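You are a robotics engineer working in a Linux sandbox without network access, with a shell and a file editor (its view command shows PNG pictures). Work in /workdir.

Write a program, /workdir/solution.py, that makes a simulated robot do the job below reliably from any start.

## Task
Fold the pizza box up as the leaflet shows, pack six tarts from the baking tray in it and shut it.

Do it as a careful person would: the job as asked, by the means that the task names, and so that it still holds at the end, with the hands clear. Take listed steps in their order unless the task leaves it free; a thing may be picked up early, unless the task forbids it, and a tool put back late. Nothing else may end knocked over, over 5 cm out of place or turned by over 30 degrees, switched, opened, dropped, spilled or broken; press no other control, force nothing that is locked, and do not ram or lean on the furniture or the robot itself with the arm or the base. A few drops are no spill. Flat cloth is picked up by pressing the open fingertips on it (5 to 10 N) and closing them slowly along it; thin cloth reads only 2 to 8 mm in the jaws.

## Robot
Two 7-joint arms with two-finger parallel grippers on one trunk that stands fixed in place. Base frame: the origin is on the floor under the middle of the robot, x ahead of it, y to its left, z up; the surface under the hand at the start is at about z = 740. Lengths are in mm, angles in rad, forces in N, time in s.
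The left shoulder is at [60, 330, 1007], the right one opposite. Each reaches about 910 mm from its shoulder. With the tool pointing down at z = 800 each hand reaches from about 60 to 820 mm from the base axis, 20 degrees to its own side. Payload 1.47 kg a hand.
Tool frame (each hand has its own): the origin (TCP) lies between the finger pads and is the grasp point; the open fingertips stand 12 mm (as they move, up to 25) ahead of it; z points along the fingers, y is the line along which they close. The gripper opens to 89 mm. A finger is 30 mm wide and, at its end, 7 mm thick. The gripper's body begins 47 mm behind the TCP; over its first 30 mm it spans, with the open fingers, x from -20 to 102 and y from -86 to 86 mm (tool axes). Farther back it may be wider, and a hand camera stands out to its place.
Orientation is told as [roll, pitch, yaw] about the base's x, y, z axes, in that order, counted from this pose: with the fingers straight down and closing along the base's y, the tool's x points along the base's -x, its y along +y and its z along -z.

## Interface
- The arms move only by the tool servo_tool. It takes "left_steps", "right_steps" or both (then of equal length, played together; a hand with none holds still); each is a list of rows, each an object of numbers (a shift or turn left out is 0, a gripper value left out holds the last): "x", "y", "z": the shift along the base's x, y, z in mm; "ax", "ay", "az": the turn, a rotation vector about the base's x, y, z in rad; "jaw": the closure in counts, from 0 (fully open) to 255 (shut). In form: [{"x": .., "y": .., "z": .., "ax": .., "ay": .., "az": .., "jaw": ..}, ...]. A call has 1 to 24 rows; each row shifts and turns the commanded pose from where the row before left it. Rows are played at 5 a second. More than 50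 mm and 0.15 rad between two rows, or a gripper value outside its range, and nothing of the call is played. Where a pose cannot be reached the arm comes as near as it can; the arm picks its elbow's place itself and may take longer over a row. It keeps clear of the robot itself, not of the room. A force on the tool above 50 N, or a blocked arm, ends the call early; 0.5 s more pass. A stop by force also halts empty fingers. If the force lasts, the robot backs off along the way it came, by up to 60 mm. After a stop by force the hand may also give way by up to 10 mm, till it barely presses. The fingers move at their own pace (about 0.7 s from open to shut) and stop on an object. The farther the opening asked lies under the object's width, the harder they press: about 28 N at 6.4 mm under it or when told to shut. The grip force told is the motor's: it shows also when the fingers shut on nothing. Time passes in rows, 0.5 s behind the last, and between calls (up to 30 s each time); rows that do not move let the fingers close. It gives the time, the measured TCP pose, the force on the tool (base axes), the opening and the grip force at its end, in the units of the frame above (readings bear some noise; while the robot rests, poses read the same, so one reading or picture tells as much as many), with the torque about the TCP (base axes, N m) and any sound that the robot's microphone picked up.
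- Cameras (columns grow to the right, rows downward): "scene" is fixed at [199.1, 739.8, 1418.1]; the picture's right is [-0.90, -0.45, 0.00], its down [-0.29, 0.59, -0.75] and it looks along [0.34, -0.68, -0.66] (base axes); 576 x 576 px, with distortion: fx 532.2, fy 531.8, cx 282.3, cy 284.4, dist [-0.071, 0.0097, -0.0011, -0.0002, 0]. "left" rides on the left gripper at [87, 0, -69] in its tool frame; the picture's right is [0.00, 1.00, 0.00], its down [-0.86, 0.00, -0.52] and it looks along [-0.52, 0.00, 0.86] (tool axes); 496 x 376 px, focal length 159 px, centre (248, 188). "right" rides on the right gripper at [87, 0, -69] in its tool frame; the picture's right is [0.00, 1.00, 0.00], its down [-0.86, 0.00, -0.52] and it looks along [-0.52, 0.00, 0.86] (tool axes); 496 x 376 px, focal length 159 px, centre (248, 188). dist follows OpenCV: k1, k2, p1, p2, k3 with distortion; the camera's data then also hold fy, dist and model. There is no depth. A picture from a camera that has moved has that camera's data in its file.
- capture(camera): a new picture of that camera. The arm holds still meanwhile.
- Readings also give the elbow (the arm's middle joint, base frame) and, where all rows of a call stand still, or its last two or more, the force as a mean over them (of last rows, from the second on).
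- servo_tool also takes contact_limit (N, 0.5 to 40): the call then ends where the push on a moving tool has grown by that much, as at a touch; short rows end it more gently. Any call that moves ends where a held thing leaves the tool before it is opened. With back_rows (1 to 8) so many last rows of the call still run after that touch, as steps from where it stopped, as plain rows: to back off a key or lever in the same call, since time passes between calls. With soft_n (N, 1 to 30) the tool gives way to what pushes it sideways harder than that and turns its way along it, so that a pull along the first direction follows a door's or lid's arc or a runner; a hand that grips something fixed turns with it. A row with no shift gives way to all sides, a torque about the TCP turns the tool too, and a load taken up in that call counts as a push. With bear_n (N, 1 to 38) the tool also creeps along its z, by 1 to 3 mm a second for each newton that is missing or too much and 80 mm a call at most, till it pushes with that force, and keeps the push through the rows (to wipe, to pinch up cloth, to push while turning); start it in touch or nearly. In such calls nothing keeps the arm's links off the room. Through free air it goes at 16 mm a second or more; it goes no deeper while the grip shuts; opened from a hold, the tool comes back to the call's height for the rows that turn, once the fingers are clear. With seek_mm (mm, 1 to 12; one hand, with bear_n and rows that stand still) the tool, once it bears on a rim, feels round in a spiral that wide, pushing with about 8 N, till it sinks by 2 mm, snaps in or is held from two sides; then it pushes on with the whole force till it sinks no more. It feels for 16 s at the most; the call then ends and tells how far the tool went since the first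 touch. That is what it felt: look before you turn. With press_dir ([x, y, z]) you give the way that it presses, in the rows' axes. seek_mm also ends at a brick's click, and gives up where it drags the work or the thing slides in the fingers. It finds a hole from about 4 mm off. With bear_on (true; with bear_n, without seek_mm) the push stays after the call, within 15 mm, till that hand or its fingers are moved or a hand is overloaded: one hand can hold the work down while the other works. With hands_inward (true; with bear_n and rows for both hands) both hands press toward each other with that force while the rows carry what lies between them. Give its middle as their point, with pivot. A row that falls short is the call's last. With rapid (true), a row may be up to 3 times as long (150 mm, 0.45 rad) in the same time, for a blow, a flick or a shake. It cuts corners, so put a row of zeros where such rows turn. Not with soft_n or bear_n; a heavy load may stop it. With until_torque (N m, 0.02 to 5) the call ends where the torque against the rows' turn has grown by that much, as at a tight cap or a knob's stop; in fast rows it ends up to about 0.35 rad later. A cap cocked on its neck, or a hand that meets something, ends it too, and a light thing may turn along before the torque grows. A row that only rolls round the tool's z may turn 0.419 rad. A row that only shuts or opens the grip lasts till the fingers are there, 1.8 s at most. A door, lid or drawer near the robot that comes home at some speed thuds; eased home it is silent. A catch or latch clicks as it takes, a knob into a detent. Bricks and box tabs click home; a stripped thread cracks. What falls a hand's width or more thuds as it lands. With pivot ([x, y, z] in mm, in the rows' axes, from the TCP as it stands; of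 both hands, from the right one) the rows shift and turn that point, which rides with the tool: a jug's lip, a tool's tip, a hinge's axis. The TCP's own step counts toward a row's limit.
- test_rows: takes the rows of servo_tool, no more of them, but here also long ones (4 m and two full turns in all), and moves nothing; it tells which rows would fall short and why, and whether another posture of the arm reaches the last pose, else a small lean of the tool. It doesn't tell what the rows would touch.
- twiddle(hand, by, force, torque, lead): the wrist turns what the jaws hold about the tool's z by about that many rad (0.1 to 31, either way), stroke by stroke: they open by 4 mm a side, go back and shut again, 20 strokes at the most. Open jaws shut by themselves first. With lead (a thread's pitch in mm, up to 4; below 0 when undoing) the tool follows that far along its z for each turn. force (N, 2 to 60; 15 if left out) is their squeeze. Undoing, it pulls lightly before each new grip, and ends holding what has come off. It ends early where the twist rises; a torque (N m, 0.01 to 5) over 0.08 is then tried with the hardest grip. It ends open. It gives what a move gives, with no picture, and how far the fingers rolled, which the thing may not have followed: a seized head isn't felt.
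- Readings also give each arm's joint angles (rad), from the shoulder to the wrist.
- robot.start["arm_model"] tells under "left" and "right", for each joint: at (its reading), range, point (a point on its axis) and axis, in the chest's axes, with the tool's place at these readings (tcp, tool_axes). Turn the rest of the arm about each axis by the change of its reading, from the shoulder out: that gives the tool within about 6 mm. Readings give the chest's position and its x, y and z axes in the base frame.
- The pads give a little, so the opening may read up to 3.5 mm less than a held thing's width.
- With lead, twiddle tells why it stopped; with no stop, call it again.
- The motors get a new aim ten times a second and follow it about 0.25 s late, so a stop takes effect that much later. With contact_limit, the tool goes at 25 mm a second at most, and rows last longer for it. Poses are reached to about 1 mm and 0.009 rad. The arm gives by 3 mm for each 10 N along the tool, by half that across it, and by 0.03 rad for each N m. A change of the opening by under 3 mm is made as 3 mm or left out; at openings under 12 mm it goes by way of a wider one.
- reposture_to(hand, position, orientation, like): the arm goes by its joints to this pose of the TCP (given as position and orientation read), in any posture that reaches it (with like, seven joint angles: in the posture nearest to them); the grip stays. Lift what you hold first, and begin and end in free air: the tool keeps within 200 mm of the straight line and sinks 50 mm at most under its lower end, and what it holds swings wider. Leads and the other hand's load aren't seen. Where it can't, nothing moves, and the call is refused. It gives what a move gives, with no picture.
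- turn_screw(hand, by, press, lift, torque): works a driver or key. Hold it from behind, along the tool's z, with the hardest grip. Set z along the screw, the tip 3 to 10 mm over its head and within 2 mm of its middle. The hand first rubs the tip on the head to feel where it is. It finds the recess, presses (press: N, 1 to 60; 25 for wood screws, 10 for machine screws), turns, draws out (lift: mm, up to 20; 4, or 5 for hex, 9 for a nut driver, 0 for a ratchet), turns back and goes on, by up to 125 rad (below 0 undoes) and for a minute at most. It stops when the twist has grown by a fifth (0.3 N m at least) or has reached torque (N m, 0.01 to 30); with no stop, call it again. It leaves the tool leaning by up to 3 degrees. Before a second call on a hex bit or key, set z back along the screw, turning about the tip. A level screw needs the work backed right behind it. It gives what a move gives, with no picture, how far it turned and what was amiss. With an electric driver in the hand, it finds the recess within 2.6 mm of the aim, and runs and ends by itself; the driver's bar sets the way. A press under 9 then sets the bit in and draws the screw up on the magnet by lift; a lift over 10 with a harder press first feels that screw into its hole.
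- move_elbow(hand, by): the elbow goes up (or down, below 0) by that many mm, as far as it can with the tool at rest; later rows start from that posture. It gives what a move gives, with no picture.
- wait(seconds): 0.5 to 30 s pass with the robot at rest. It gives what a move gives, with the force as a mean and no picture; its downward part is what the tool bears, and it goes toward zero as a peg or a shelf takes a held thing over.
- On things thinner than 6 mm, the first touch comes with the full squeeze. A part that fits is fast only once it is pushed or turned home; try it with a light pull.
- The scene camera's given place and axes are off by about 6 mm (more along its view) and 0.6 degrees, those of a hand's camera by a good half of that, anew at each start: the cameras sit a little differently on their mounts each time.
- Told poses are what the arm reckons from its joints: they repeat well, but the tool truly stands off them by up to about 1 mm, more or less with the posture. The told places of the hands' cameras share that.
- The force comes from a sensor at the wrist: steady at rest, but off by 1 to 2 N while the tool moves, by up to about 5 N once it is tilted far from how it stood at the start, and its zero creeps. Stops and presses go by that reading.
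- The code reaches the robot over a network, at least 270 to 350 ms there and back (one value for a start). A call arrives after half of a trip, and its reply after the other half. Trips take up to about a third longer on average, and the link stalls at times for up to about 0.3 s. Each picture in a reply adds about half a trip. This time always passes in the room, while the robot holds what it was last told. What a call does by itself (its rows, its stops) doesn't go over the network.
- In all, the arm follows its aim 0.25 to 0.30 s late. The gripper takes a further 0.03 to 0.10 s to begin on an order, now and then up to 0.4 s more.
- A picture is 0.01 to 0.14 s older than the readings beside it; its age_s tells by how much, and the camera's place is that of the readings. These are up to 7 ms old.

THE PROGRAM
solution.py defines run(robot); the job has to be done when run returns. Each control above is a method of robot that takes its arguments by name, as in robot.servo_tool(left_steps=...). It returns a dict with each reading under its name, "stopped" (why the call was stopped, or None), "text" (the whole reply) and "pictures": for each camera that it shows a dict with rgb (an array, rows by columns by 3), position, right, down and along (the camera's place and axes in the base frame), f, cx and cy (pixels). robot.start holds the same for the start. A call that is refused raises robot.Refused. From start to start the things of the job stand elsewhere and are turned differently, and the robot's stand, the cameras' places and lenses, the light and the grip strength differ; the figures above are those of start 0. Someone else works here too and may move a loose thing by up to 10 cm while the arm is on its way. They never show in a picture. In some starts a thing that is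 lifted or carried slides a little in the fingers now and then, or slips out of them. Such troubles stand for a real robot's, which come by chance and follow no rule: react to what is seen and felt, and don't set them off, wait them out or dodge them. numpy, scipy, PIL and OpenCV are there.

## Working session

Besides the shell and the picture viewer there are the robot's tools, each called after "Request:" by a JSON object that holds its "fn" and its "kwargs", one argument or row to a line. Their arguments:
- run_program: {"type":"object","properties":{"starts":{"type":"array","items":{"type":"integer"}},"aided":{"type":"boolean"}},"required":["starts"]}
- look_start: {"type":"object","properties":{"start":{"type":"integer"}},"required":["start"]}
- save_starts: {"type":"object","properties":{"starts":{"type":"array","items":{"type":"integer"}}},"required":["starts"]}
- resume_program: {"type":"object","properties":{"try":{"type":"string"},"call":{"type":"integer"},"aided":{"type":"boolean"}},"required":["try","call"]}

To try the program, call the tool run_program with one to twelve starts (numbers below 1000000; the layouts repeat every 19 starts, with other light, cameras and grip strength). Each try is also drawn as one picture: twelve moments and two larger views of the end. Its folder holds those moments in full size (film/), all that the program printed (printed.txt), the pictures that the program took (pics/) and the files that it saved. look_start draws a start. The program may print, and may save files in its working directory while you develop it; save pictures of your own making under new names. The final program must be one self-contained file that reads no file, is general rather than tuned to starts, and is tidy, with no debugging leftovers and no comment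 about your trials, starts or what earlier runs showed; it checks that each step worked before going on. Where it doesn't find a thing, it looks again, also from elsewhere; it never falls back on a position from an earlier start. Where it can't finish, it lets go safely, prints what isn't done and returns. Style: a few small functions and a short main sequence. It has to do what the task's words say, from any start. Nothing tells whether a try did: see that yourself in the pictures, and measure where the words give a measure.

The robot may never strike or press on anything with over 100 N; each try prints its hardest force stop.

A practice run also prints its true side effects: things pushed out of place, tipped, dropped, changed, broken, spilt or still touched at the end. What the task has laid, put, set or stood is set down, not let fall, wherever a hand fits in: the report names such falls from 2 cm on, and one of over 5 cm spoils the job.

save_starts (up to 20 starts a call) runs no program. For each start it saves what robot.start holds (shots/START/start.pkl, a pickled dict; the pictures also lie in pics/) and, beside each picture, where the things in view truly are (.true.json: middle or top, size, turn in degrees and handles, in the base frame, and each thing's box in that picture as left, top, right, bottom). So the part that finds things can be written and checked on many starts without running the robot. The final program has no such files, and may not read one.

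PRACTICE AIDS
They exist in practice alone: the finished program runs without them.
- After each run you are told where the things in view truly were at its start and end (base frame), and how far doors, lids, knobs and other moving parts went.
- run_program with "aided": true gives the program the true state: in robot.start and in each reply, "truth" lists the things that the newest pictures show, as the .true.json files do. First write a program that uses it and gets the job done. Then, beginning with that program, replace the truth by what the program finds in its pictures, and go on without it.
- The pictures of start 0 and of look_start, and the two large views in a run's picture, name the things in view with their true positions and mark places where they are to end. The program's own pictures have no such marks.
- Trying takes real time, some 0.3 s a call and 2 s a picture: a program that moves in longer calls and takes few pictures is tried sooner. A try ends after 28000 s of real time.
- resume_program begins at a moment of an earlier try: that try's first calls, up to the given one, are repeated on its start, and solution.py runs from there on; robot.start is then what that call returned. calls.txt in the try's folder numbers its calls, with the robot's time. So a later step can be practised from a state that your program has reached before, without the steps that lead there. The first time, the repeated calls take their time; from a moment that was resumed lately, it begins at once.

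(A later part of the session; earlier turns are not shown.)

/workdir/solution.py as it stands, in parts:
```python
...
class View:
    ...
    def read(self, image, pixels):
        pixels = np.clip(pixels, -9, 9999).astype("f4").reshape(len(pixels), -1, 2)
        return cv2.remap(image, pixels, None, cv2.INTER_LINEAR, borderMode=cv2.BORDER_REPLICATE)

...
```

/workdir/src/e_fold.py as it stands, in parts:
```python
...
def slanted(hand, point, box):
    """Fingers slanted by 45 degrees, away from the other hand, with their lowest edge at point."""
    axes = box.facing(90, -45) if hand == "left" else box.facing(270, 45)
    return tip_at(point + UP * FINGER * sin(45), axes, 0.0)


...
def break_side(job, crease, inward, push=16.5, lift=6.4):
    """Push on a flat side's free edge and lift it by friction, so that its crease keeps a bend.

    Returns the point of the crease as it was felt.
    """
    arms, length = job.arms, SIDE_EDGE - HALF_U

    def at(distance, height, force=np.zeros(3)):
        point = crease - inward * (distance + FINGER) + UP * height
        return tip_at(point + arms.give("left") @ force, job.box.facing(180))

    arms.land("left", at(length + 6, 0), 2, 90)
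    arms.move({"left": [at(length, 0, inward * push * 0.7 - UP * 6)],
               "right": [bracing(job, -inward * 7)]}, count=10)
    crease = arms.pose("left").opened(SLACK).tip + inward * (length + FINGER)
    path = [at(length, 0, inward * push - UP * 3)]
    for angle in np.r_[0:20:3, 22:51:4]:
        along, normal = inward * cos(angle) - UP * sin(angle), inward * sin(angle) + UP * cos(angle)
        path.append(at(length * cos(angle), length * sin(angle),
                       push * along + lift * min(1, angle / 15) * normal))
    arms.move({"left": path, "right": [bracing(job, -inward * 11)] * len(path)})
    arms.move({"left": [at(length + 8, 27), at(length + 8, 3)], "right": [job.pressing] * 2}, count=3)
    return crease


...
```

Request:
{"fn": "resume_program", "kwargs": {
  "try": "140_start240046",
  "call": 32,
  "aided": true
}}

```text
start 240046: the program ran to its end; ended at 421 s after 134 calls; force stops 0; side effects: none; picture: runs/141_start240046/film.png
truly, at the start (base frame, mm): pizza box middle [590.0, 131.0, 741.0], turned 0.0 degrees; tart middle [659.0, -205.0, 754.0], turned 14.0 degrees; pizza box inside top [590.0, 132.0, 743.0], turned 0.0 degrees; tart middle [661.0, -122.0, 754.0], turned -43.0 degrees; tart middle [493.0, -118.0, 754.0], turned 89.0 degrees; tart middle [577.0, -120.0, 754.0], turned -157.0 degrees; tart middle [491.0, -201.0, 754.0], turned 146.0 degrees; tart middle [575.0, -203.0, 754.0], turned -100.0 degrees; pizza box left side middle [471.0, 130.0, 741.0], turned to 0.0 degrees (shut 90.0, open 0.0); pizza box left back ear middle [471.0, 254.0, 741.0], turned to 0.0 degrees (shut 90.0, open 0.0); pizza box left front ear middle [472.0, 3.0, 741.0], turned to -0.0 degrees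 (shut 90.0, open 0.0); pizza box back wall middle [590.0, 255.0, 741.0], turned to -0.0 degrees (shut 90.0, open 0.0); pizza box front wall middle [591.0, 6.0, 741.0], turned to -0.0 degrees (shut 90.0, open 0.0); pizza box wall top middle [591.0, -20.0, 741.0], turned to 0.0 degrees (shut 90.0, open 0.0); pizza box inner wall middle [591.0, -45.0, 741.0], turned to 0.0 degrees (shut 90.0, open 0.0); baking tray middle [576.0, -162.0, 744.0], turned 89.0 degrees
truly, at the end (base frame, mm): pizza box middle [455.0, 162.0, 741.0], turned -15.0 degrees; pizza box inside top [455.0, 164.0, 743.0], turned -15.0 degrees; tart middle [493.0, -118.0, 754.0], turned 89.0 degrees; tart middle [491.0, -201.0, 754.0], turned 146.0 degrees; tart middle [575.0, -203.0, 754.0], turned -100.0 degrees; pizza box wall top middle [430.0, 67.0, 786.0], turned to 94.9 degrees (shut 90.0, open 0.0); pizza box front wall middle [429.0, 64.0, 764.0], turned to 89.4 degrees (shut 90.0, open 0.0); pizza box inner wall middle [431.0, 71.0, 764.0], turned to 84.2 degrees (shut 90.0, open 0.0); pizza box right side middle [548.0, 138.0, 764.0], turned to 90.3 degrees (shut 90.0, open 0.0); pizza box left side middle [362.0, 187.0, 764.0], turned to 90.3 degrees (shut 90.0, open 0.0); pizza box right back ear middle [549.0, 239.0, 764.0], turned to 89.6 degrees (shut 90.0, open 0.0); pizza box left back ear middle [412.0, 277.0, 764.0], turned to 87.6 degrees (shut 90.0, open 0.0); pizza box left front ear middle [364.0, 85.0, 764.0], turned to 89.6 degrees (shut 90.0, open 0.0); pizza box back wall middle [487.0, 283.0, 742.0], turned to 0.1 degrees (shut 90.0, open 0.0); pizza box lid middle [517.0, 398.0, 742.0], turned to -0.2 degrees (shut 90.0, open 0.0); baking tray middle [576.0, -162.0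, 744.0], turned 89.0 degrees
truly, parts that move: pizza box left side turns from 90 (shut) to 0 (open) degrees: 0 at the start, 0 to 152.5 on the way, 90.3 at the end; pizza box left back ear turns from 90 (shut) to 0 (open) degrees: 0 at the start, -51.9 to 149.9 on the way, 87.6 at the end; pizza box left front ear turns from 90 (shut) to 0 (open) degrees: -0 at the start, -52 to 151.9 on the way, 89.6 at the end; pizza box back wall turns from 90 (shut) to 0 (open) degrees: -0 at the start, -0 to 0.3 on the way, 0.1 at the end; pizza box front wall turns from 90 (shut) to 0 (open) degrees: -0 at the start, -0 to 90.7 on the way, 89.4 at the end; pizza box wall top turns from 90 (shut) to 0 (open) degrees: 0 at the start, 0 to 98.5 on the way, 94.9 at the end; pizza box inner wall turns from 90 (shut) to 0 (open) degrees: 0 at the start, 0 to 109.2 on the way, 84.2 at the end; pizza box left lid wing turns from 90 (shut) to 0 (open) degrees: 0 at the start, 0 to 0 on the way, 0 at the end
```

```bash
cd /workdir && for d in runs/141_*; do echo $d; grep -E "F[-0-9]+,[-0-9]+,[23][0-9] |STOP|PRINT|===|click" $d/log.txt | cut -c1-150 | head -50; done
```

```text
runs/141_start240046
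=== STEP 1 fold the sides up call 32
38  R 456,107,770 F2,1,28 w0.0    box=456,163,741,y-15,t0
39  R 456,107,770 F1,1,30 w0.0    
40  R 456,107,770 F1,2,29 w0.0    
47  L 304,202,765 F-10,2,5 w8.5 R 455,107,770 F7,-2,30 w0.0    
48  L 321,197,801 F-15,6,11 w8.5 R 456,108,770 F11,-4,30 w0.0    LS=52
49  L 297,203,768 F0,0,0 w8.5 R 456,107,770 F-1,0,30 w0.0    LS=23
50  L 309,251,768 F0,0,0 w8.5 R 455,107,770 F8,-3,30 w0.0    
58  R 455,108,770 F0,0,30 w0.0    
65  L 606,122,764 F10,-2,9 w8.1 R 456,107,770 F-7,2,31 w0.0    
66  L 590,126,799 F17,-3,10 w8.1 R 456,107,770 F-11,4,30 w0.0    RS=50
67  L 614,119,767 F0,0,0 w8.5 R 455,107,770 F0,0,30 w0.0    RS=22
68  L 626,168,766 F0,0,0 w8.5 R 456,107,770 F-8,3,30 w0.0    
76  R 456,107,770 F1,2,30 w0.0    
=== STEP 2 fold the ears in call 78
103  L 462,189,769 F3,-1,24 w0.0    
104  L 462,189,769 F1,-1,29 w0.0    
105  L 462,189,769 F-1,0,32 w0.0    
118  R 360,66,774 F1,-1,1 w9.6 STOP row 13 (right): force on tool changed by as   LF=91 LS=92 box=455,164,741,y-15,t0
119  L 462,190,769 F-3,2,35 w0.0    LS=90
=== STEP 3 fold and lock the front wall call 131
134  L 462,189,769 F-1,7,34 w0.0    
146  L 462,189,769 F-1,1,33 w0.0    
162  R 431,71,813 F0,0,7 w0.0  click, click  IW=98 WT=81
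163  R 431,71,811 F4,1,28 w0.0    IW=84 WT=95
=== DONE 166 {'box': '455,162,741,y-15,t0', 'LS': 90, 'LB': 88, 'LF': 91, 'RS': 90, 'RB': 90, 'RF': 91, 'IW': 84, 'WT': 95, 'FW': 89}
```

```bash
cd /workdir && ./mk "KEEP=False" "RESUME=('133_start240032',1)" "STOP=4"
```

```text
(no output)
```

Request:
{"fn": "resume_program", "kwargs": {
  "try": "133_start240032",
  "call": 54,
  "aided": true
}}

```text
start 240032: the program ran to its end; ended at 486 s after 143 calls; force stops 0; side effects: none; picture: runs/142_start240032/film.png
truly, at the start (base frame, mm): pizza box middle [607.0, 254.0, 741.0], turned 11.0 degrees; tart middle [660.0, -112.0, 754.0], turned -98.0 degrees; pizza box inside top [606.0, 256.0, 743.0], turned 11.0 degrees; tart middle [744.0, -111.0, 754.0], turned 16.0 degrees; tart middle [658.0, -29.0, 754.0], turned -155.0 degrees; tart middle [574.0, -31.0, 754.0], turned 91.0 degrees; tart middle [576.0, -114.0, 754.0], turned 148.0 degrees; tart middle [742.0, -28.0, 754.0], turned -41.0 degrees; pizza box left side middle [490.0, 231.0, 741.0], turned to 0.0 degrees (shut 90.0, open 0.0); pizza box left back ear middle [466.0, 352.0, 741.0], turned to 0.0 degrees (shut 90.0, open 0.0); pizza box left front ear middle [514.0, 107.0, 741.0], turned to -0.0 degrees (shut 90.0, open 0.0); rinse arm middle [655.0, -260.0, 762.0], turned 0.0 degrees; baking tray middle [659.0, -71.0, 744.0], turned 91.0 degrees; pizza box back wall middle [583.0, 376.0, 741.0], turned to -0.0 degrees (shut 90.0, open 0.0); wash nozzle middle [545.0, -415.0, 764.0], turned -90.0 degrees; pizza box front wall middle [631.0, 132.0, 741.0], turned to -0.0 degrees (shut 90.0, open 0.0)
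truly, at the end (base frame, mm): pizza box middle [508.0, 263.0, 741.0], turned -12.0 degrees; tart middle [660.0, -112.0, 754.0], turned -98.0 degrees; pizza box inside top [508.0, 265.0, 743.0], turned -12.0 degrees; tart middle [744.0, -111.0, 754.0], turned 16.0 degrees; tart middle [658.0, -29.0, 754.0], turned -155.0 degrees; tart middle [574.0, -31.0, 754.0], turned 91.0 degrees; tart middle [576.0, -114.0, 754.0], turned 148.0 degrees; tart middle [742.0, -28.0, 754.0], turned -41.0 degrees; pizza box wall top middle [487.0, 167.0, 786.0], turned to 94.9 degrees (shut 90.0, open 0.0); pizza box front wall middle [487.0, 164.0, 764.0], turned to 89.4 degrees (shut 90.0, open 0.0); pizza box right side middle [602.0, 243.0, 764.0], turned to 90.3 degrees (shut 90.0, open 0.0); pizza box right back ear middle [598.0, 345.0, 764.0], turned to 89.1 degrees (shut 90.0, open 0.0); pizza box inner wall middle [488.0, 171.0, 764.0], turned to 84.2 degrees (shut 90.0, open 0.0); pizza box left side middle [414.0, 283.0, 764.0], turned to 90.3 degrees (shut 90.0, open 0.0); pizza box left back ear middle [459.0, 375.0, 764.0], turned to 88.3 degrees (shut 90.0, open 0.0); pizza box left front ear middle [421.0, 181.0, 764.0], turned to 89.6 degrees (shut 90.0, open 0.0)
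truly, parts that move: pizza box left side turns from 90 (shut) to 0 (open) degrees: 0 at the start, 0 to 152.1 on the way, 90.3 at the end; pizza box left back ear turns from 90 (shut) to 0 (open) degrees: 0 at the start, -50.6 to 151.1 on the way, 88.3 at the end; pizza box left front ear turns from 90 (shut) to 0 (open) degrees: -0 at the start, -50.7 to 152.2 on the way, 89.6 at the end; pizza box back wall turns from 90 (shut) to 0 (open) degrees: -0 at the start, -0 to 0.2 on the way, 0.1 at the end; pizza box front wall turns from 90 (shut) to 0 (open) degrees: -0 at the start, -0 to 90.7 on the way, 89.4 at the end; pizza box wall top turns from 90 (shut) to 0 (open) degrees: 0 at the start, 0 to 98.5 on the way, 94.9 at the end; pizza box inner wall turns from 90 (shut) to 0 (open) degrees: 0 at the start, 0 to 109.6 on the way, 84.2 at the end; pizza box lid turns from 90 (shut) to 0 (open) degrees: -0 at the start, -0 to -0 on the way, -0 at the end
```

```bash
cd /workdir && for d in runs/142_*; do echo $d; grep -E "F[-0-9]+,[-0-9]+,[23][0-9] |STOP|PRINT|===|click" $d/log.txt | cut -c1-150 | head -50; done
```

```text
runs/142_start240032
=== STEP 1 fold the sides up call 54
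60  R 512,209,769 F2,2,25 w0.0    
61  R 512,209,769 F0,-0,27 w0.0    
62  R 512,209,769 F0,0,27 w0.0    
69  L 357,298,765 F-11,4,7 w7.9 R 511,209,769 F6,-4,27 w0.0    
70  L 374,294,801 F-13,7,9 w8.3 R 511,210,769 F12,-4,26 w0.0    LS=53
71  L 349,300,768 F0,0,0 w7.9 R 512,209,769 F0,1,26 w0.0    LS=23
72  L 361,349,768 F0,0,0 w7.9 R 511,209,769 F8,-4,27 w0.0    
80  R 511,210,769 F0,1,25 w0.0    
87  L 661,228,765 F7,-2,11 w7.9 R 511,209,769 F-7,3,26 w0.0    
88  L 635,235,785 F-0,0,0 w7.9 R 517,206,769 F-7,3,24 w0.0    box=511,263,741,y-13,t0
89  L 670,226,767 F0,0,0 w7.9 R 516,206,769 F3,-3,27 w0.0    
90  L 681,275,767 F0,0,0 w7.9 R 517,206,769 F-4,0,26 w0.0    
98  R 517,206,769 F5,-2,26 w0.0    
103  L 663,228,765 F7,-2,11 w7.9 R 517,206,769 F-3,0,26 w0.0    
104  L 647,233,797 F16,-2,9 w7.9 R 516,206,769 F-9,1,27 w0.0    RS=48 box=509,263,741,y-12,t0
105  L 671,226,766 F0,1,0 w7.9 R 515,206,769 F2,-3,27 w0.0    RS=21
106  L 681,275,767 F0,1,0 w7.9 R 516,206,769 F-5,0,27 w0.0    
110  L 602,292,783 F6,-3,20 w7.9    RB=-33 RF=-33 RS=148
114  R 516,206,769 F3,-2,27 w0.0    
=== STEP 2 fold the ears in call 116
141  L 514,289,770 F2,-1,26 w0.0    
142  L 514,289,770 F0,0,31 w0.0    
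143  L 514,289,769 F-1,-1,31 w0.0    
=== STEP 3 fold and lock the front wall call 161
164  L 514,289,770 F-0,4,34 w0.0    
176  L 514,289,769 F-1,0,32 w0.0    
182  R 487,179,777 F2,0,1 w33.8 STOP row 2 (right): held thing left tool; comman   IW=45
183  L 513,290,769 F-4,0,35 w0.0 R 488,178,775 F-1,1,4 w33.5    
193  R 488,170,812 F2,0,6 w0.0  click, click  IW=98 WT=81
194  R 488,170,810 F4,3,28 w0.0    IW=84 WT=95
=== DONE 197 {'box': '508,263,741,y-12,t0', 'LS': 90, 'LB': 88, 'LF': 91, 'RS': 90, 'RB': 89, 'RF': 91, 'IW': 84, 'WT': 95, 'FW': 89}
```

```bash
cd /workdir && sed -i 's/bracing(job, -inward \* 11)\]/bracing(job, -inward * 9.5)]/' src/e_fold.py && ./mk "KEEP=False" "STOP=2"
```

```text
(no output)
```

Request:
{"fn": "run_program", "kwargs": {
  "starts": [240032,1911,3008,240040],
  "aided": true
}}

```text
start 240032: the program ran to its end; ended at 237 s after 100 calls; force stops 0; side effects: pizza box is still touched; picture: runs/143_start240032/film.png
truly, at the start (base frame, mm): pizza box middle [607.0, 254.0, 741.0], turned 11.0 degrees; tart middle [660.0, -112.0, 754.0], turned -98.0 degrees; pizza box inside top [606.0, 256.0, 743.0], turned 11.0 degrees; tart middle [744.0, -111.0, 754.0], turned 16.0 degrees; tart middle [658.0, -29.0, 754.0], turned -155.0 degrees; tart middle [574.0, -31.0, 754.0], turned 91.0 degrees; tart middle [576.0, -114.0, 754.0], turned 148.0 degrees; tart middle [742.0, -28.0, 754.0], turned -41.0 degrees; pizza box left side middle [490.0, 231.0, 741.0], turned to 0.0 degrees (shut 90.0, open 0.0); pizza box left back ear middle [466.0, 352.0, 741.0], turned to 0.0 degrees (shut 90.0, open 0.0); pizza box left front ear middle [514.0, 107.0, 741.0], turned to -0.0 degrees (shut 90.0, open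 0.0); rinse arm middle [655.0, -260.0, 762.0], turned 0.0 degrees; baking tray middle [659.0, -71.0, 744.0], turned 91.0 degrees; pizza box back wall middle [583.0, 376.0, 741.0], turned to -0.0 degrees (shut 90.0, open 0.0); wash nozzle middle [545.0, -415.0, 764.0], turned -90.0 degrees; pizza box front wall middle [631.0, 132.0, 741.0], turned to -0.0 degrees (shut 90.0, open 0.0)
truly, at the end (base frame, mm): pizza box middle [506.0, 265.0, 741.0], turned -13.0 degrees; tart middle [660.0, -112.0, 754.0], turned -98.0 degrees; pizza box inside top [507.0, 266.0, 743.0], turned -13.0 degrees; tart middle [744.0, -111.0, 754.0], turned 16.0 degrees; tart middle [658.0, -29.0, 754.0], turned -155.0 degrees; tart middle [576.0, -114.0, 754.0], turned 148.0 degrees; tart middle [742.0, -28.0, 754.0], turned -41.0 degrees; pizza box front wall middle [479.0, 144.0, 742.0], turned to 0.0 degrees (shut 90.0, open 0.0); pizza box right side middle [598.0, 244.0, 764.0], turned to 94.9 degrees (shut 90.0, open 0.0); pizza box wall top middle [473.0, 118.0, 742.0], turned to 0.0 degrees (shut 90.0, open 0.0); pizza box right front ear middle [590.0, 123.0, 766.0], turned to -40.9 degrees (shut 90.0, open 0.0); pizza box left side middle [412.0, 286.0, 764.0], turned to 89.9 degrees (shut 90.0, open 0.0); pizza box inner wall middle [467.0, 94.0, 742.0], turned to -0.0 degrees (shut 90.0, open 0.0); pizza box left front ear middle [373.0, 167.0, 764.0], turned to -23.6 degrees (shut 90.0, open 0.0); pizza box back wall middle [534.0, 386.0, 742.0], turned to 0.1 degrees (shut 90.0, open 0.0); pizza box right back ear middle [641.0, 354.0, 765.0], turned to -40.9 degrees (shut 90.0, open 0.0)
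truly, parts that move: pizza box left side turns from 90 (shut) to 0 (open) degrees: 0 at the start, 0 to 150.9 on the way, 89.9 at the end; pizza box left back ear turns from 90 (shut) to 0 (open) degrees: 0 at the start, -46 to 0.2 on the way, -23.6 at the end; pizza box left front ear turns from 90 (shut) to 0 (open) degrees: -0 at the start, -46 to -0 on the way, -23.6 at the end; pizza box back wall turns from 90 (shut) to 0 (open) degrees: -0 at the start, -0 to 0.1 on the way, 0.1 at the end; pizza box front wall turns from 90 (shut) to 0 (open) degrees: -0 at the start, -0 to -0 on the way, 0 at the end; pizza box left lid wing turns from 90 (shut) to 0 (open) degrees: 0 at the start, 0 to 0 on the way, 0 at the end; pizza box lid turns from 90 (shut) to 0 (open) degrees: 0 at the start, 0 to 0 on the way, -0 at the end; pizza box lid flap turns from 90 (shut) to 0 (open) degrees: 0 at the start, 0 to 0 on the way, 0 at the end

start 1911: the program ran to its end; ended at 223 s after 90 calls; force stops 0; side effects: pizza box is still touched; picture: runs/143_start1911/film.png
truly, at the start (base frame, mm): pizza box middle [595.0, 336.0, 741.0], turned -16.0 degrees; tart middle [670.0, 33.0, 754.0], turned -38.0 degrees; pizza box inside top [596.0, 338.0, 743.0], turned -16.0 degrees; tart middle [591.0, -56.0, 754.0], turned -95.0 degrees; tart middle [586.0, 27.0, 754.0], turned -152.0 degrees; tart middle [507.0, -61.0, 754.0], turned 151.0 degrees; tart middle [675.0, -50.0, 754.0], turned 19.0 degrees; tart middle [502.0, 22.0, 754.0], turned 94.0 degrees; pizza box left side middle [481.0, 370.0, 741.0], turned to 0.0 degrees (shut 90.0, open 0.0); pizza box left back ear middle [516.0, 488.0, 741.0], turned to 0.0 degrees (shut 90.0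, open 0.0); pizza box left front ear middle [445.0, 248.0, 741.0], turned to -0.0 degrees (shut 90.0, open 0.0); pizza box back wall middle [630.0, 455.0, 741.0], turned to -0.0 degrees (shut 90.0, open 0.0); pizza box front wall middle [560.0, 217.0, 741.0], turned to -0.0 degrees (shut 90.0, open 0.0); pizza box wall top middle [553.0, 192.0, 741.0], turned to 0.0 degrees (shut 90.0, open 0.0); pizza box inner wall middle [545.0, 168.0, 741.0], turned to 0.0 degrees (shut 90.0, open 0.0); pizza box right side middle [709.0, 302.0, 741.0], turned to 0.0 degrees (shut 90.0, open 0.0)
truly, at the end (base frame, mm): pizza box middle [459.0, 332.0, 741.0], turned -17.0 degrees; pizza box inside top [459.0, 334.0, 743.0], turned -17.0 degrees; tart middle [591.0, -56.0, 754.0], turned -95.0 degrees; tart middle [586.0, 27.0, 754.0], turned -152.0 degrees; tart middle [675.0, -50.0, 754.0], turned 19.0 degrees; pizza box front wall middle [422.0, 213.0, 742.0], turned to 0.1 degrees (shut 90.0, open 0.0); pizza box right side middle [549.0, 305.0, 764.0], turned to 94.6 degrees (shut 90.0, open 0.0); pizza box wall top middle [415.0, 188.0, 742.0], turned to 0.0 degrees (shut 90.0, open 0.0); pizza box right front ear middle [532.0, 184.0, 765.0], turned to -39.9 degrees (shut 90.0, open 0.0); pizza box left side middle [367.0, 360.0, 764.0], turned to 93.0 degrees (shut 90.0, open 0.0); pizza box inner wall middle [408.0, 164.0, 742.0], turned to 0.0 degrees (shut 90.0, open 0.0); pizza box left front ear middle [316.0, 248.0, 765.0], turned to -34.9 degrees (shut 90.0, open 0.0); pizza box back wall middle [495.0, 451.0, 742.0], turned to 0.1 degrees (shut 90.0, open 0.0); pizza box right back ear middle [599.0, 412.0, 765.0], turned to -39.9 degrees (shut 90.0, open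 0.0); pizza box left back ear middle [388.0, 478.0, 765.0], turned to -34.9 degrees (shut 90.0, open 0.0); pizza box lid middle [529.0, 565.0, 742.0], turned to -0.1 degrees (shut 90.0, open 0.0)
truly, parts that move: pizza box left side turns from 90 (shut) to 0 (open) degrees: 0 at the start, 0 to 155.8 on the way, 93 at the end; pizza box left back ear turns from 90 (shut) to 0 (open) degrees: 0 at the start, -62.9 to 0.2 on the way, -34.9 at the end; pizza box left front ear turns from 90 (shut) to 0 (open) degrees: -0 at the start, -63 to 0.2 on the way, -34.9 at the end; pizza box back wall turns from 90 (shut) to 0 (open) degrees: -0 at the start, -0 to 0.1 on the way, 0.1 at the end; pizza box front wall turns from 90 (shut) to 0 (open) degrees: -0 at the start, -0 to 0.1 on the way, 0.1 at the end; pizza box wall top turns from 90 (shut) to 0 (open) degrees: 0 at the start, 0 to 0 on the way, 0 at the end; pizza box inner wall turns from 90 (shut) to 0 (open) degrees: 0 at the start, 0 to 0 on the way, 0 at the end; pizza box right side turns from 90 (shut) to 0 (open) degrees: 0 at the start, 0 to 158.4 on the way, 94.6 at the end

start 3008: the program ran to its end; ended at 337 s after 133 calls; force stops 0; side effects: pizza box is still touched; picture: runs/143_start3008/film.png
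truly, at the start (base frame, mm): pizza box middle [473.0, 272.0, 742.0], turned 39.0 degrees; tart middle [678.0, 35.0, 754.0], turned -37.0 degrees; pizza box inside top [472.0, 274.0, 743.0], turned 39.0 degrees; tart middle [511.0, 20.0, 754.0], turned 95.0 degrees; tart middle [602.0, -55.0, 754.0], turned -94.0 degrees; tart middle [518.0, -62.0, 754.0], turned 152.0 degrees; tart middle [595.0, 27.0, 754.0], turned -151.0 degrees; tart middle [686.0, -48.0, 754.0], turned 20.0 degrees; pizza box left side middle [381.0, 197.0, 742.0], turned to 0.0 degrees (shut 90.0, open 0.0); pizza box front wall middle [552.0, 176.0, 741.0], turned to -0.0 degrees (shut 90.0, open 0.0); pizza box back wall middle [395.0, 368.0, 741.0], turned to -0.0 degrees (shut 90.0, open 0.0); pizza box right side middle [566.0, 348.0, 741.0], turned to -0.0 degrees (shut 90.0, open 0.0); pizza box wall top middle [569.0, 156.0, 741.0], turned to -0.0 degrees (shut 90.0, open 0.0); pizza box left front ear middle [462.0, 99.0, 742.0], turned to 0.0 degrees (shut 90.0, open 0.0); pizza box left back ear middle [303.0, 292.0, 742.0], turned to 0.0 degrees (shut 90.0, open 0.0); pizza box inner wall middle [585.0, 136.0, 741.0], turned to 0.0 degrees (shut 90.0, open 0.0)
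truly, at the end (base frame, mm): pizza box middle [470.0, 329.0, 741.0], turned -12.0 degrees; tart middle [678.0, 35.0, 754.0], turned -37.0 degrees; pizza box inside top [471.0, 331.0, 743.0], turned -12.0 degrees; tart middle [602.0, -55.0, 754.0], turned -94.0 degrees; tart middle [595.0, 27.0, 754.0], turned -151.0 degrees; tart middle [686.0, -48.0, 754.0], turned 20.0 degrees; pizza box front wall middle [445.0, 207.0, 742.0], turned to 0.2 degrees (shut 90.0, open 0.0); pizza box right side middle [563.0, 310.0, 764.0], turned to 94.7 degrees (shut 90.0, open 0.0); pizza box wall top middle [440.0, 182.0, 742.0], turned to 0.0 degrees (shut 90.0, open 0.0); pizza box right front ear middle [557.0, 189.0, 765.0], turned to -40.2 degrees (shut 90.0, open 0.0); pizza box left side middle [376.0, 348.0, 764.0], turned to 91.3 degrees (shut 90.0, open 0.0); pizza box inner wall middle [435.0, 157.0, 742.0], turned to 0.0 degrees (shut 90.0, open 0.0); pizza box left front ear middle [338.0, 231.0, 764.0], turned to -29.0 degrees (shut 90.0, open 0.0); pizza box back wall middle [495.0, 451.0, 742.0], turned to 0.1 degrees (shut 90.0, open 0.0); pizza box right back ear middle [603.0, 422.0, 765.0], turned to -40.2 degrees (shut 90.0, open 0.0); pizza box left back ear middle [388.0, 469.0, 764.0], turned to -29.1 degrees (shut 90.0, open 0.0)
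truly, parts that move: pizza box left side turns from 90 (shut) to 0 (open) degrees: 0 at the start, 0 to 153.2 on the way, 91.3 at the end; pizza box front wall turns from 90 (shut) to 0 (open) degrees: -0 at the start, -0 to 0.3 on the way, 0.2 at the end; pizza box back wall turns from 90 (shut) to 0 (open) degrees: -0 at the start, -0 to 0.1 on the way, 0.1 at the end; pizza box right side turns from 90 (shut) to 0 (open) degrees: -0 at the start, -0.1 to 158.6 on the way, 94.7 at the end; pizza box wall top turns from 90 (shut) to 0 (open) degrees: -0 at the start, -0 to -0 on the way, 0 at the end; pizza box left front ear turns from 90 (shut) to 0 (open) degrees: 0 at the start, -54.2 to 0 on the way, -29 at the end; pizza box left back ear turns from 90 (shut) to 0 (open) degrees: 0 at the start, -54.2 to 0.2 on the way, -29.1 at the end; pizza box inner wall turns from 90 (shut) to 0 (open) degrees: 0 at the start, 0 to 0 on the way, 0 at the end

start 240040: the program ran to its end; ended at 250 s after 100 calls; force stops 0; side effects: pizza box is still touched; picture: runs/143_start240040/film.png
truly, at the start (base frame, mm): pizza box middle [558.0, 257.0, 741.0], turned 8.0 degrees; tart middle [664.0, -35.0, 754.0], turned -159.0 degrees; pizza box inside top [558.0, 259.0, 743.0], turned 8.0 degrees; tart middle [660.0, -118.0, 754.0], turned -102.0 degrees; tart middle [748.0, -39.0, 754.0], turned -45.0 degrees; tart middle [580.0, -31.0, 754.0], turned 87.0 degrees; tart middle [744.0, -122.0, 754.0], turned 12.0 degrees; tart middle [576.0, -114.0, 754.0], turned 144.0 degrees; pizza box left side middle [440.0, 240.0, 741.0], turned to 0.0 degrees (shut 90.0, open 0.0); pizza box left front ear middle [457.0, 115.0, 741.0], turned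 to -0.0 degrees (shut 90.0, open 0.0); pizza box left back ear middle [423.0, 363.0, 741.0], turned to 0.0 degrees (shut 90.0, open 0.0); pizza box front wall middle [575.0, 134.0, 741.0], turned to -0.0 degrees (shut 90.0, open 0.0); pizza box wall top middle [579.0, 108.0, 741.0], turned to 0.0 degrees (shut 90.0, open 0.0); pizza box inner wall middle [582.0, 83.0, 741.0], turned to 0.0 degrees (shut 90.0, open 0.0); pizza box back wall middle [541.0, 380.0, 741.0], turned to -0.0 degrees (shut 90.0, open 0.0); rinse arm middle [655.0, -260.0, 762.0], turned 0.0 degrees
truly, at the end (base frame, mm): pizza box middle [503.0, 257.0, 741.0], turned -13.0 degrees; tart middle [664.0, -35.0, 754.0], turned -159.0 degrees; pizza box inside top [503.0, 259.0, 743.0], turned -13.0 degrees; tart middle [660.0, -118.0, 754.0], turned -102.0 degrees; tart middle [748.0, -39.0, 754.0], turned -45.0 degrees; tart middle [744.0, -122.0, 754.0], turned 12.0 degrees; pizza box front wall middle [475.0, 136.0, 742.0], turned to 0.0 degrees (shut 90.0, open 0.0); pizza box right side middle [595.0, 236.0, 764.0], turned to 95.2 degrees (shut 90.0, open 0.0); pizza box wall top middle [469.0, 111.0, 742.0], turned to 0.0 degrees (shut 90.0, open 0.0); pizza box right front ear middle [587.0, 115.0, 766.0], turned to -42.0 degrees (shut 90.0, open 0.0); pizza box left side middle [409.0, 279.0, 764.0], turned to 90.7 degrees (shut 90.0, open 0.0); pizza box inner wall middle [464.0, 86.0, 742.0], turned to -0.0 degrees (shut 90.0, open 0.0); pizza box left front ear middle [369.0, 161.0, 764.0], turned to -26.3 degrees (shut 90.0, open 0.0); pizza box back wall middle [531.0, 378.0, 742.0], turned to 0.1 degrees (shut 90.0, open 0.0); pizza box right back ear middle [638.0, 346.0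, 765.0], turned to -42.0 degrees (shut 90.0, open 0.0); pizza box left back ear middle [425.0, 399.0, 764.0], turned to -26.3 degrees (shut 90.0, open 0.0)
truly, parts that move: pizza box left side turns from 90 (shut) to 0 (open) degrees: 0 at the start, 0 to 152.1 on the way, 90.7 at the end; pizza box left front ear turns from 90 (shut) to 0 (open) degrees: -0 at the start, -50.4 to -0 on the way, -26.3 at the end; pizza box left back ear turns from 90 (shut) to 0 (open) degrees: 0 at the start, -50.4 to 0.2 on the way, -26.3 at the end; pizza box front wall turns from 90 (shut) to 0 (open) degrees: -0 at the start, -0 to 0.1 on the way, 0 at the end; pizza box wall top turns from 90 (shut) to 0 (open) degrees: 0 at the start, 0 to 0 on the way, 0 at the end; pizza box inner wall turns from 90 (shut) to 0 (open) degrees: 0 at the start, 0 to 0 on the way, -0 at the end; pizza box back wall turns from 90 (shut) to 0 (open) degrees: -0 at the start, -0 to 0.1 on the way, 0.1 at the end; pizza box left lid wing turns from 90 (shut) to 0 (open) degrees: 0 at the start, 0 to 0 on the way, 0 at the end
```

```bash
cd /workdir && for d in runs/143_*; do echo $d; awk '/=== STEP 1/,/=== STEP 2/' $d/log.txt | grep -E "L .* R .*(S=|box)|STOP|PRINT|side'" | cut -c1-130 | head -24; done
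```

```text
runs/143_start1911
   MEAS left 458.8,332.3,y-17.2  err 0.8 0.3 -0.2 ('side', -1)=-0 q0.82
60  L 326,372,801 F-15,6,11 w8.7 R 455,277,770 F10,-8,25 w0.0    LS=53 box=459,332,741,y-17,t0
61  L 301,379,768 F0,0,-1 w8.4 R 456,277,770 F0,-2,24 w0.0    LS=23
   MEAS left 458.6,332.8,y-17.4  err 0.6 -0.2 -0.4 ('side', -1)=90 q0.73
   MEAS left 458.3,332.7,y-17.4  err 0.3 -0.3 -0.4 ('side', 1)=-1 q0.76
78  L 592,290,800 F16,-4,9 w8.4 R 456,277,770 F-11,3,23 w0.0    RS=50
79  L 614,282,767 F0,0,-1 w8.4 R 455,277,770 F0,-1,23 w0.0    RS=22
80  L 629,329,768 F0,0,-0 w8.4 R 456,277,770 F-8,3,23 w0.0    box=458,332,741,y-17,t0
   MEAS left 458.8,332.4,y-17.0  err -0.2 0.4 -0.0 ('side', 1)=89 q0.81
runs/143_start240032
   MEAS left 507.7,264.7,y-13.1  err 0.7 -0.3 -0.1 ('side', -1)=1 q0.82
70  L 370,296,800 F-13,5,8 w7.9 R 508,210,769 F10,-3,28 w0.0    LS=52
71  L 345,301,768 F0,0,0 w7.9 R 509,210,769 F0,0,27 w0.0    LS=22
   MEAS left 507.3,265.2,y-13.3  err 0.3 0.2 -0.3 ('side', -1)=86 q0.80
   MEAS left 506.8,264.9,y-13.3  err -0.2 -0.1 -0.3 ('side', 1)=-1 q0.76
87  L 658,229,765 F6,-1,10 w7.9 R 509,210,769 F-8,4,26 w0.0    box=507,265,741,y-13,t0
88  L 643,233,799 F16,-4,9 w7.9 R 508,210,769 F-11,4,27 w0.0    RS=48 box=506,265,741,y-13,t0
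89  L 666,226,768 F0,0,0 w7.9 R 508,210,769 F-1,0,28 w0.0    RS=21
   MEAS left 507.3,264.3,y-12.6  err 1.3 -0.7 0.4 ('side', 1)=87 q0.79
runs/143_start240040
   MEAS left 504.5,257.3,y-12.9  err 1.5 -0.7 0.1 ('side', -1)=1 q0.85
70  L 366,288,800 F-14,7,9 w8.0 R 506,202,769 F9,-4,28 w0.0    LS=51
71  L 341,293,767 F-0,0,0 w8.0 R 506,202,769 F-1,0,27 w0.0    LS=22
   MEAS left 504.4,257.7,y-13.2  err 1.4 -0.3 -0.2 ('side', -1)=87 q0.84
   MEAS left 504.2,257.2,y-13.0  err 1.2 -0.8 -0.0 ('side', 1)=25 q0.83
88  L 640,225,798 F15,-4,9 w8.0 R 506,202,770 F-11,6,25 w0.0    RS=48
89  L 664,219,768 F0,0,0 w8.0 R 506,202,769 F-1,2,27 w0.0    RS=21
   MEAS left 505.0,256.6,y-12.5  err 2.0 -0.4 0.5 ('side', 1)=89 q0.83
runs/143_start3008
   MEAS left 472.1,328.9,y-12.1  err 1.1 -0.1 -0.1 ('side', -1)=-0 q0.82
103  L 337,357,802 F-15,2,11 w7.5 R 474,274,770 F10,-4,25 w0.0    LS=55
104  L 310,363,768 F-1,0,0 w7.5 R 475,274,770 F-1,0,25 w0.0    LS=24
   MEAS left 472.1,329.6,y-12.4  err 1.1 -0.4 -0.4 ('side', -1)=88 q0.83
   MEAS left 472.1,329.8,y-12.3  err 1.1 -0.2 -0.3 ('side', 1)=-0 q0.84
121  L 609,300,798 F16,-3,9 w7.5 R 476,274,770 F-11,4,24 w0.0    RS=45 box=470,330,741,y-12,t0
122  L 632,294,767 F0,-1,0 w7.5 R 475,274,770 F-1,1,24 w0.0    RS=19
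   MEAS left 470.9,329.0,y-11.6  err 0.9 -0.0 0.4 ('side', 1)=88 q0.80
```

```bash
cd /workdir && python3 - <<'E'
p='src/e_fold.py'; s=open(p).read()
s=s.replace('"""Fingers slanted by 45 degrees, away from the other hand, with their lowest edge at point."""','"""Shut fingers, slanted by 45 degrees away from the other hand, with their lowest edge at point."""')
open(p,'w').write(s)
E
cat src/*.py > solution.py && cp solution.py clean_v6.py && awk 'length>112{print FILENAME": "FNR": "length}' solution.py; diff clean_v5.py solution.py
```

```text
715c715
<     """Fingers slanted by 45 degrees, away from the other hand, with their lowest edge at point."""
---
>     """Shut fingers, slanted by 45 degrees away from the other hand, with their lowest edge at point."""
717c717
<     return tip_at(point + UP * FINGER * sin(45), axes)
---
>     return tip_at(point + UP * FINGER * sin(45), axes, 0.0)
831c831
<     arms.move({"left": path, "right": [bracing(job, -inward * 11)] * len(path)})
---
>     arms.move({"left": path, "right": [bracing(job, -inward * 9.5)] * len(path)})
```

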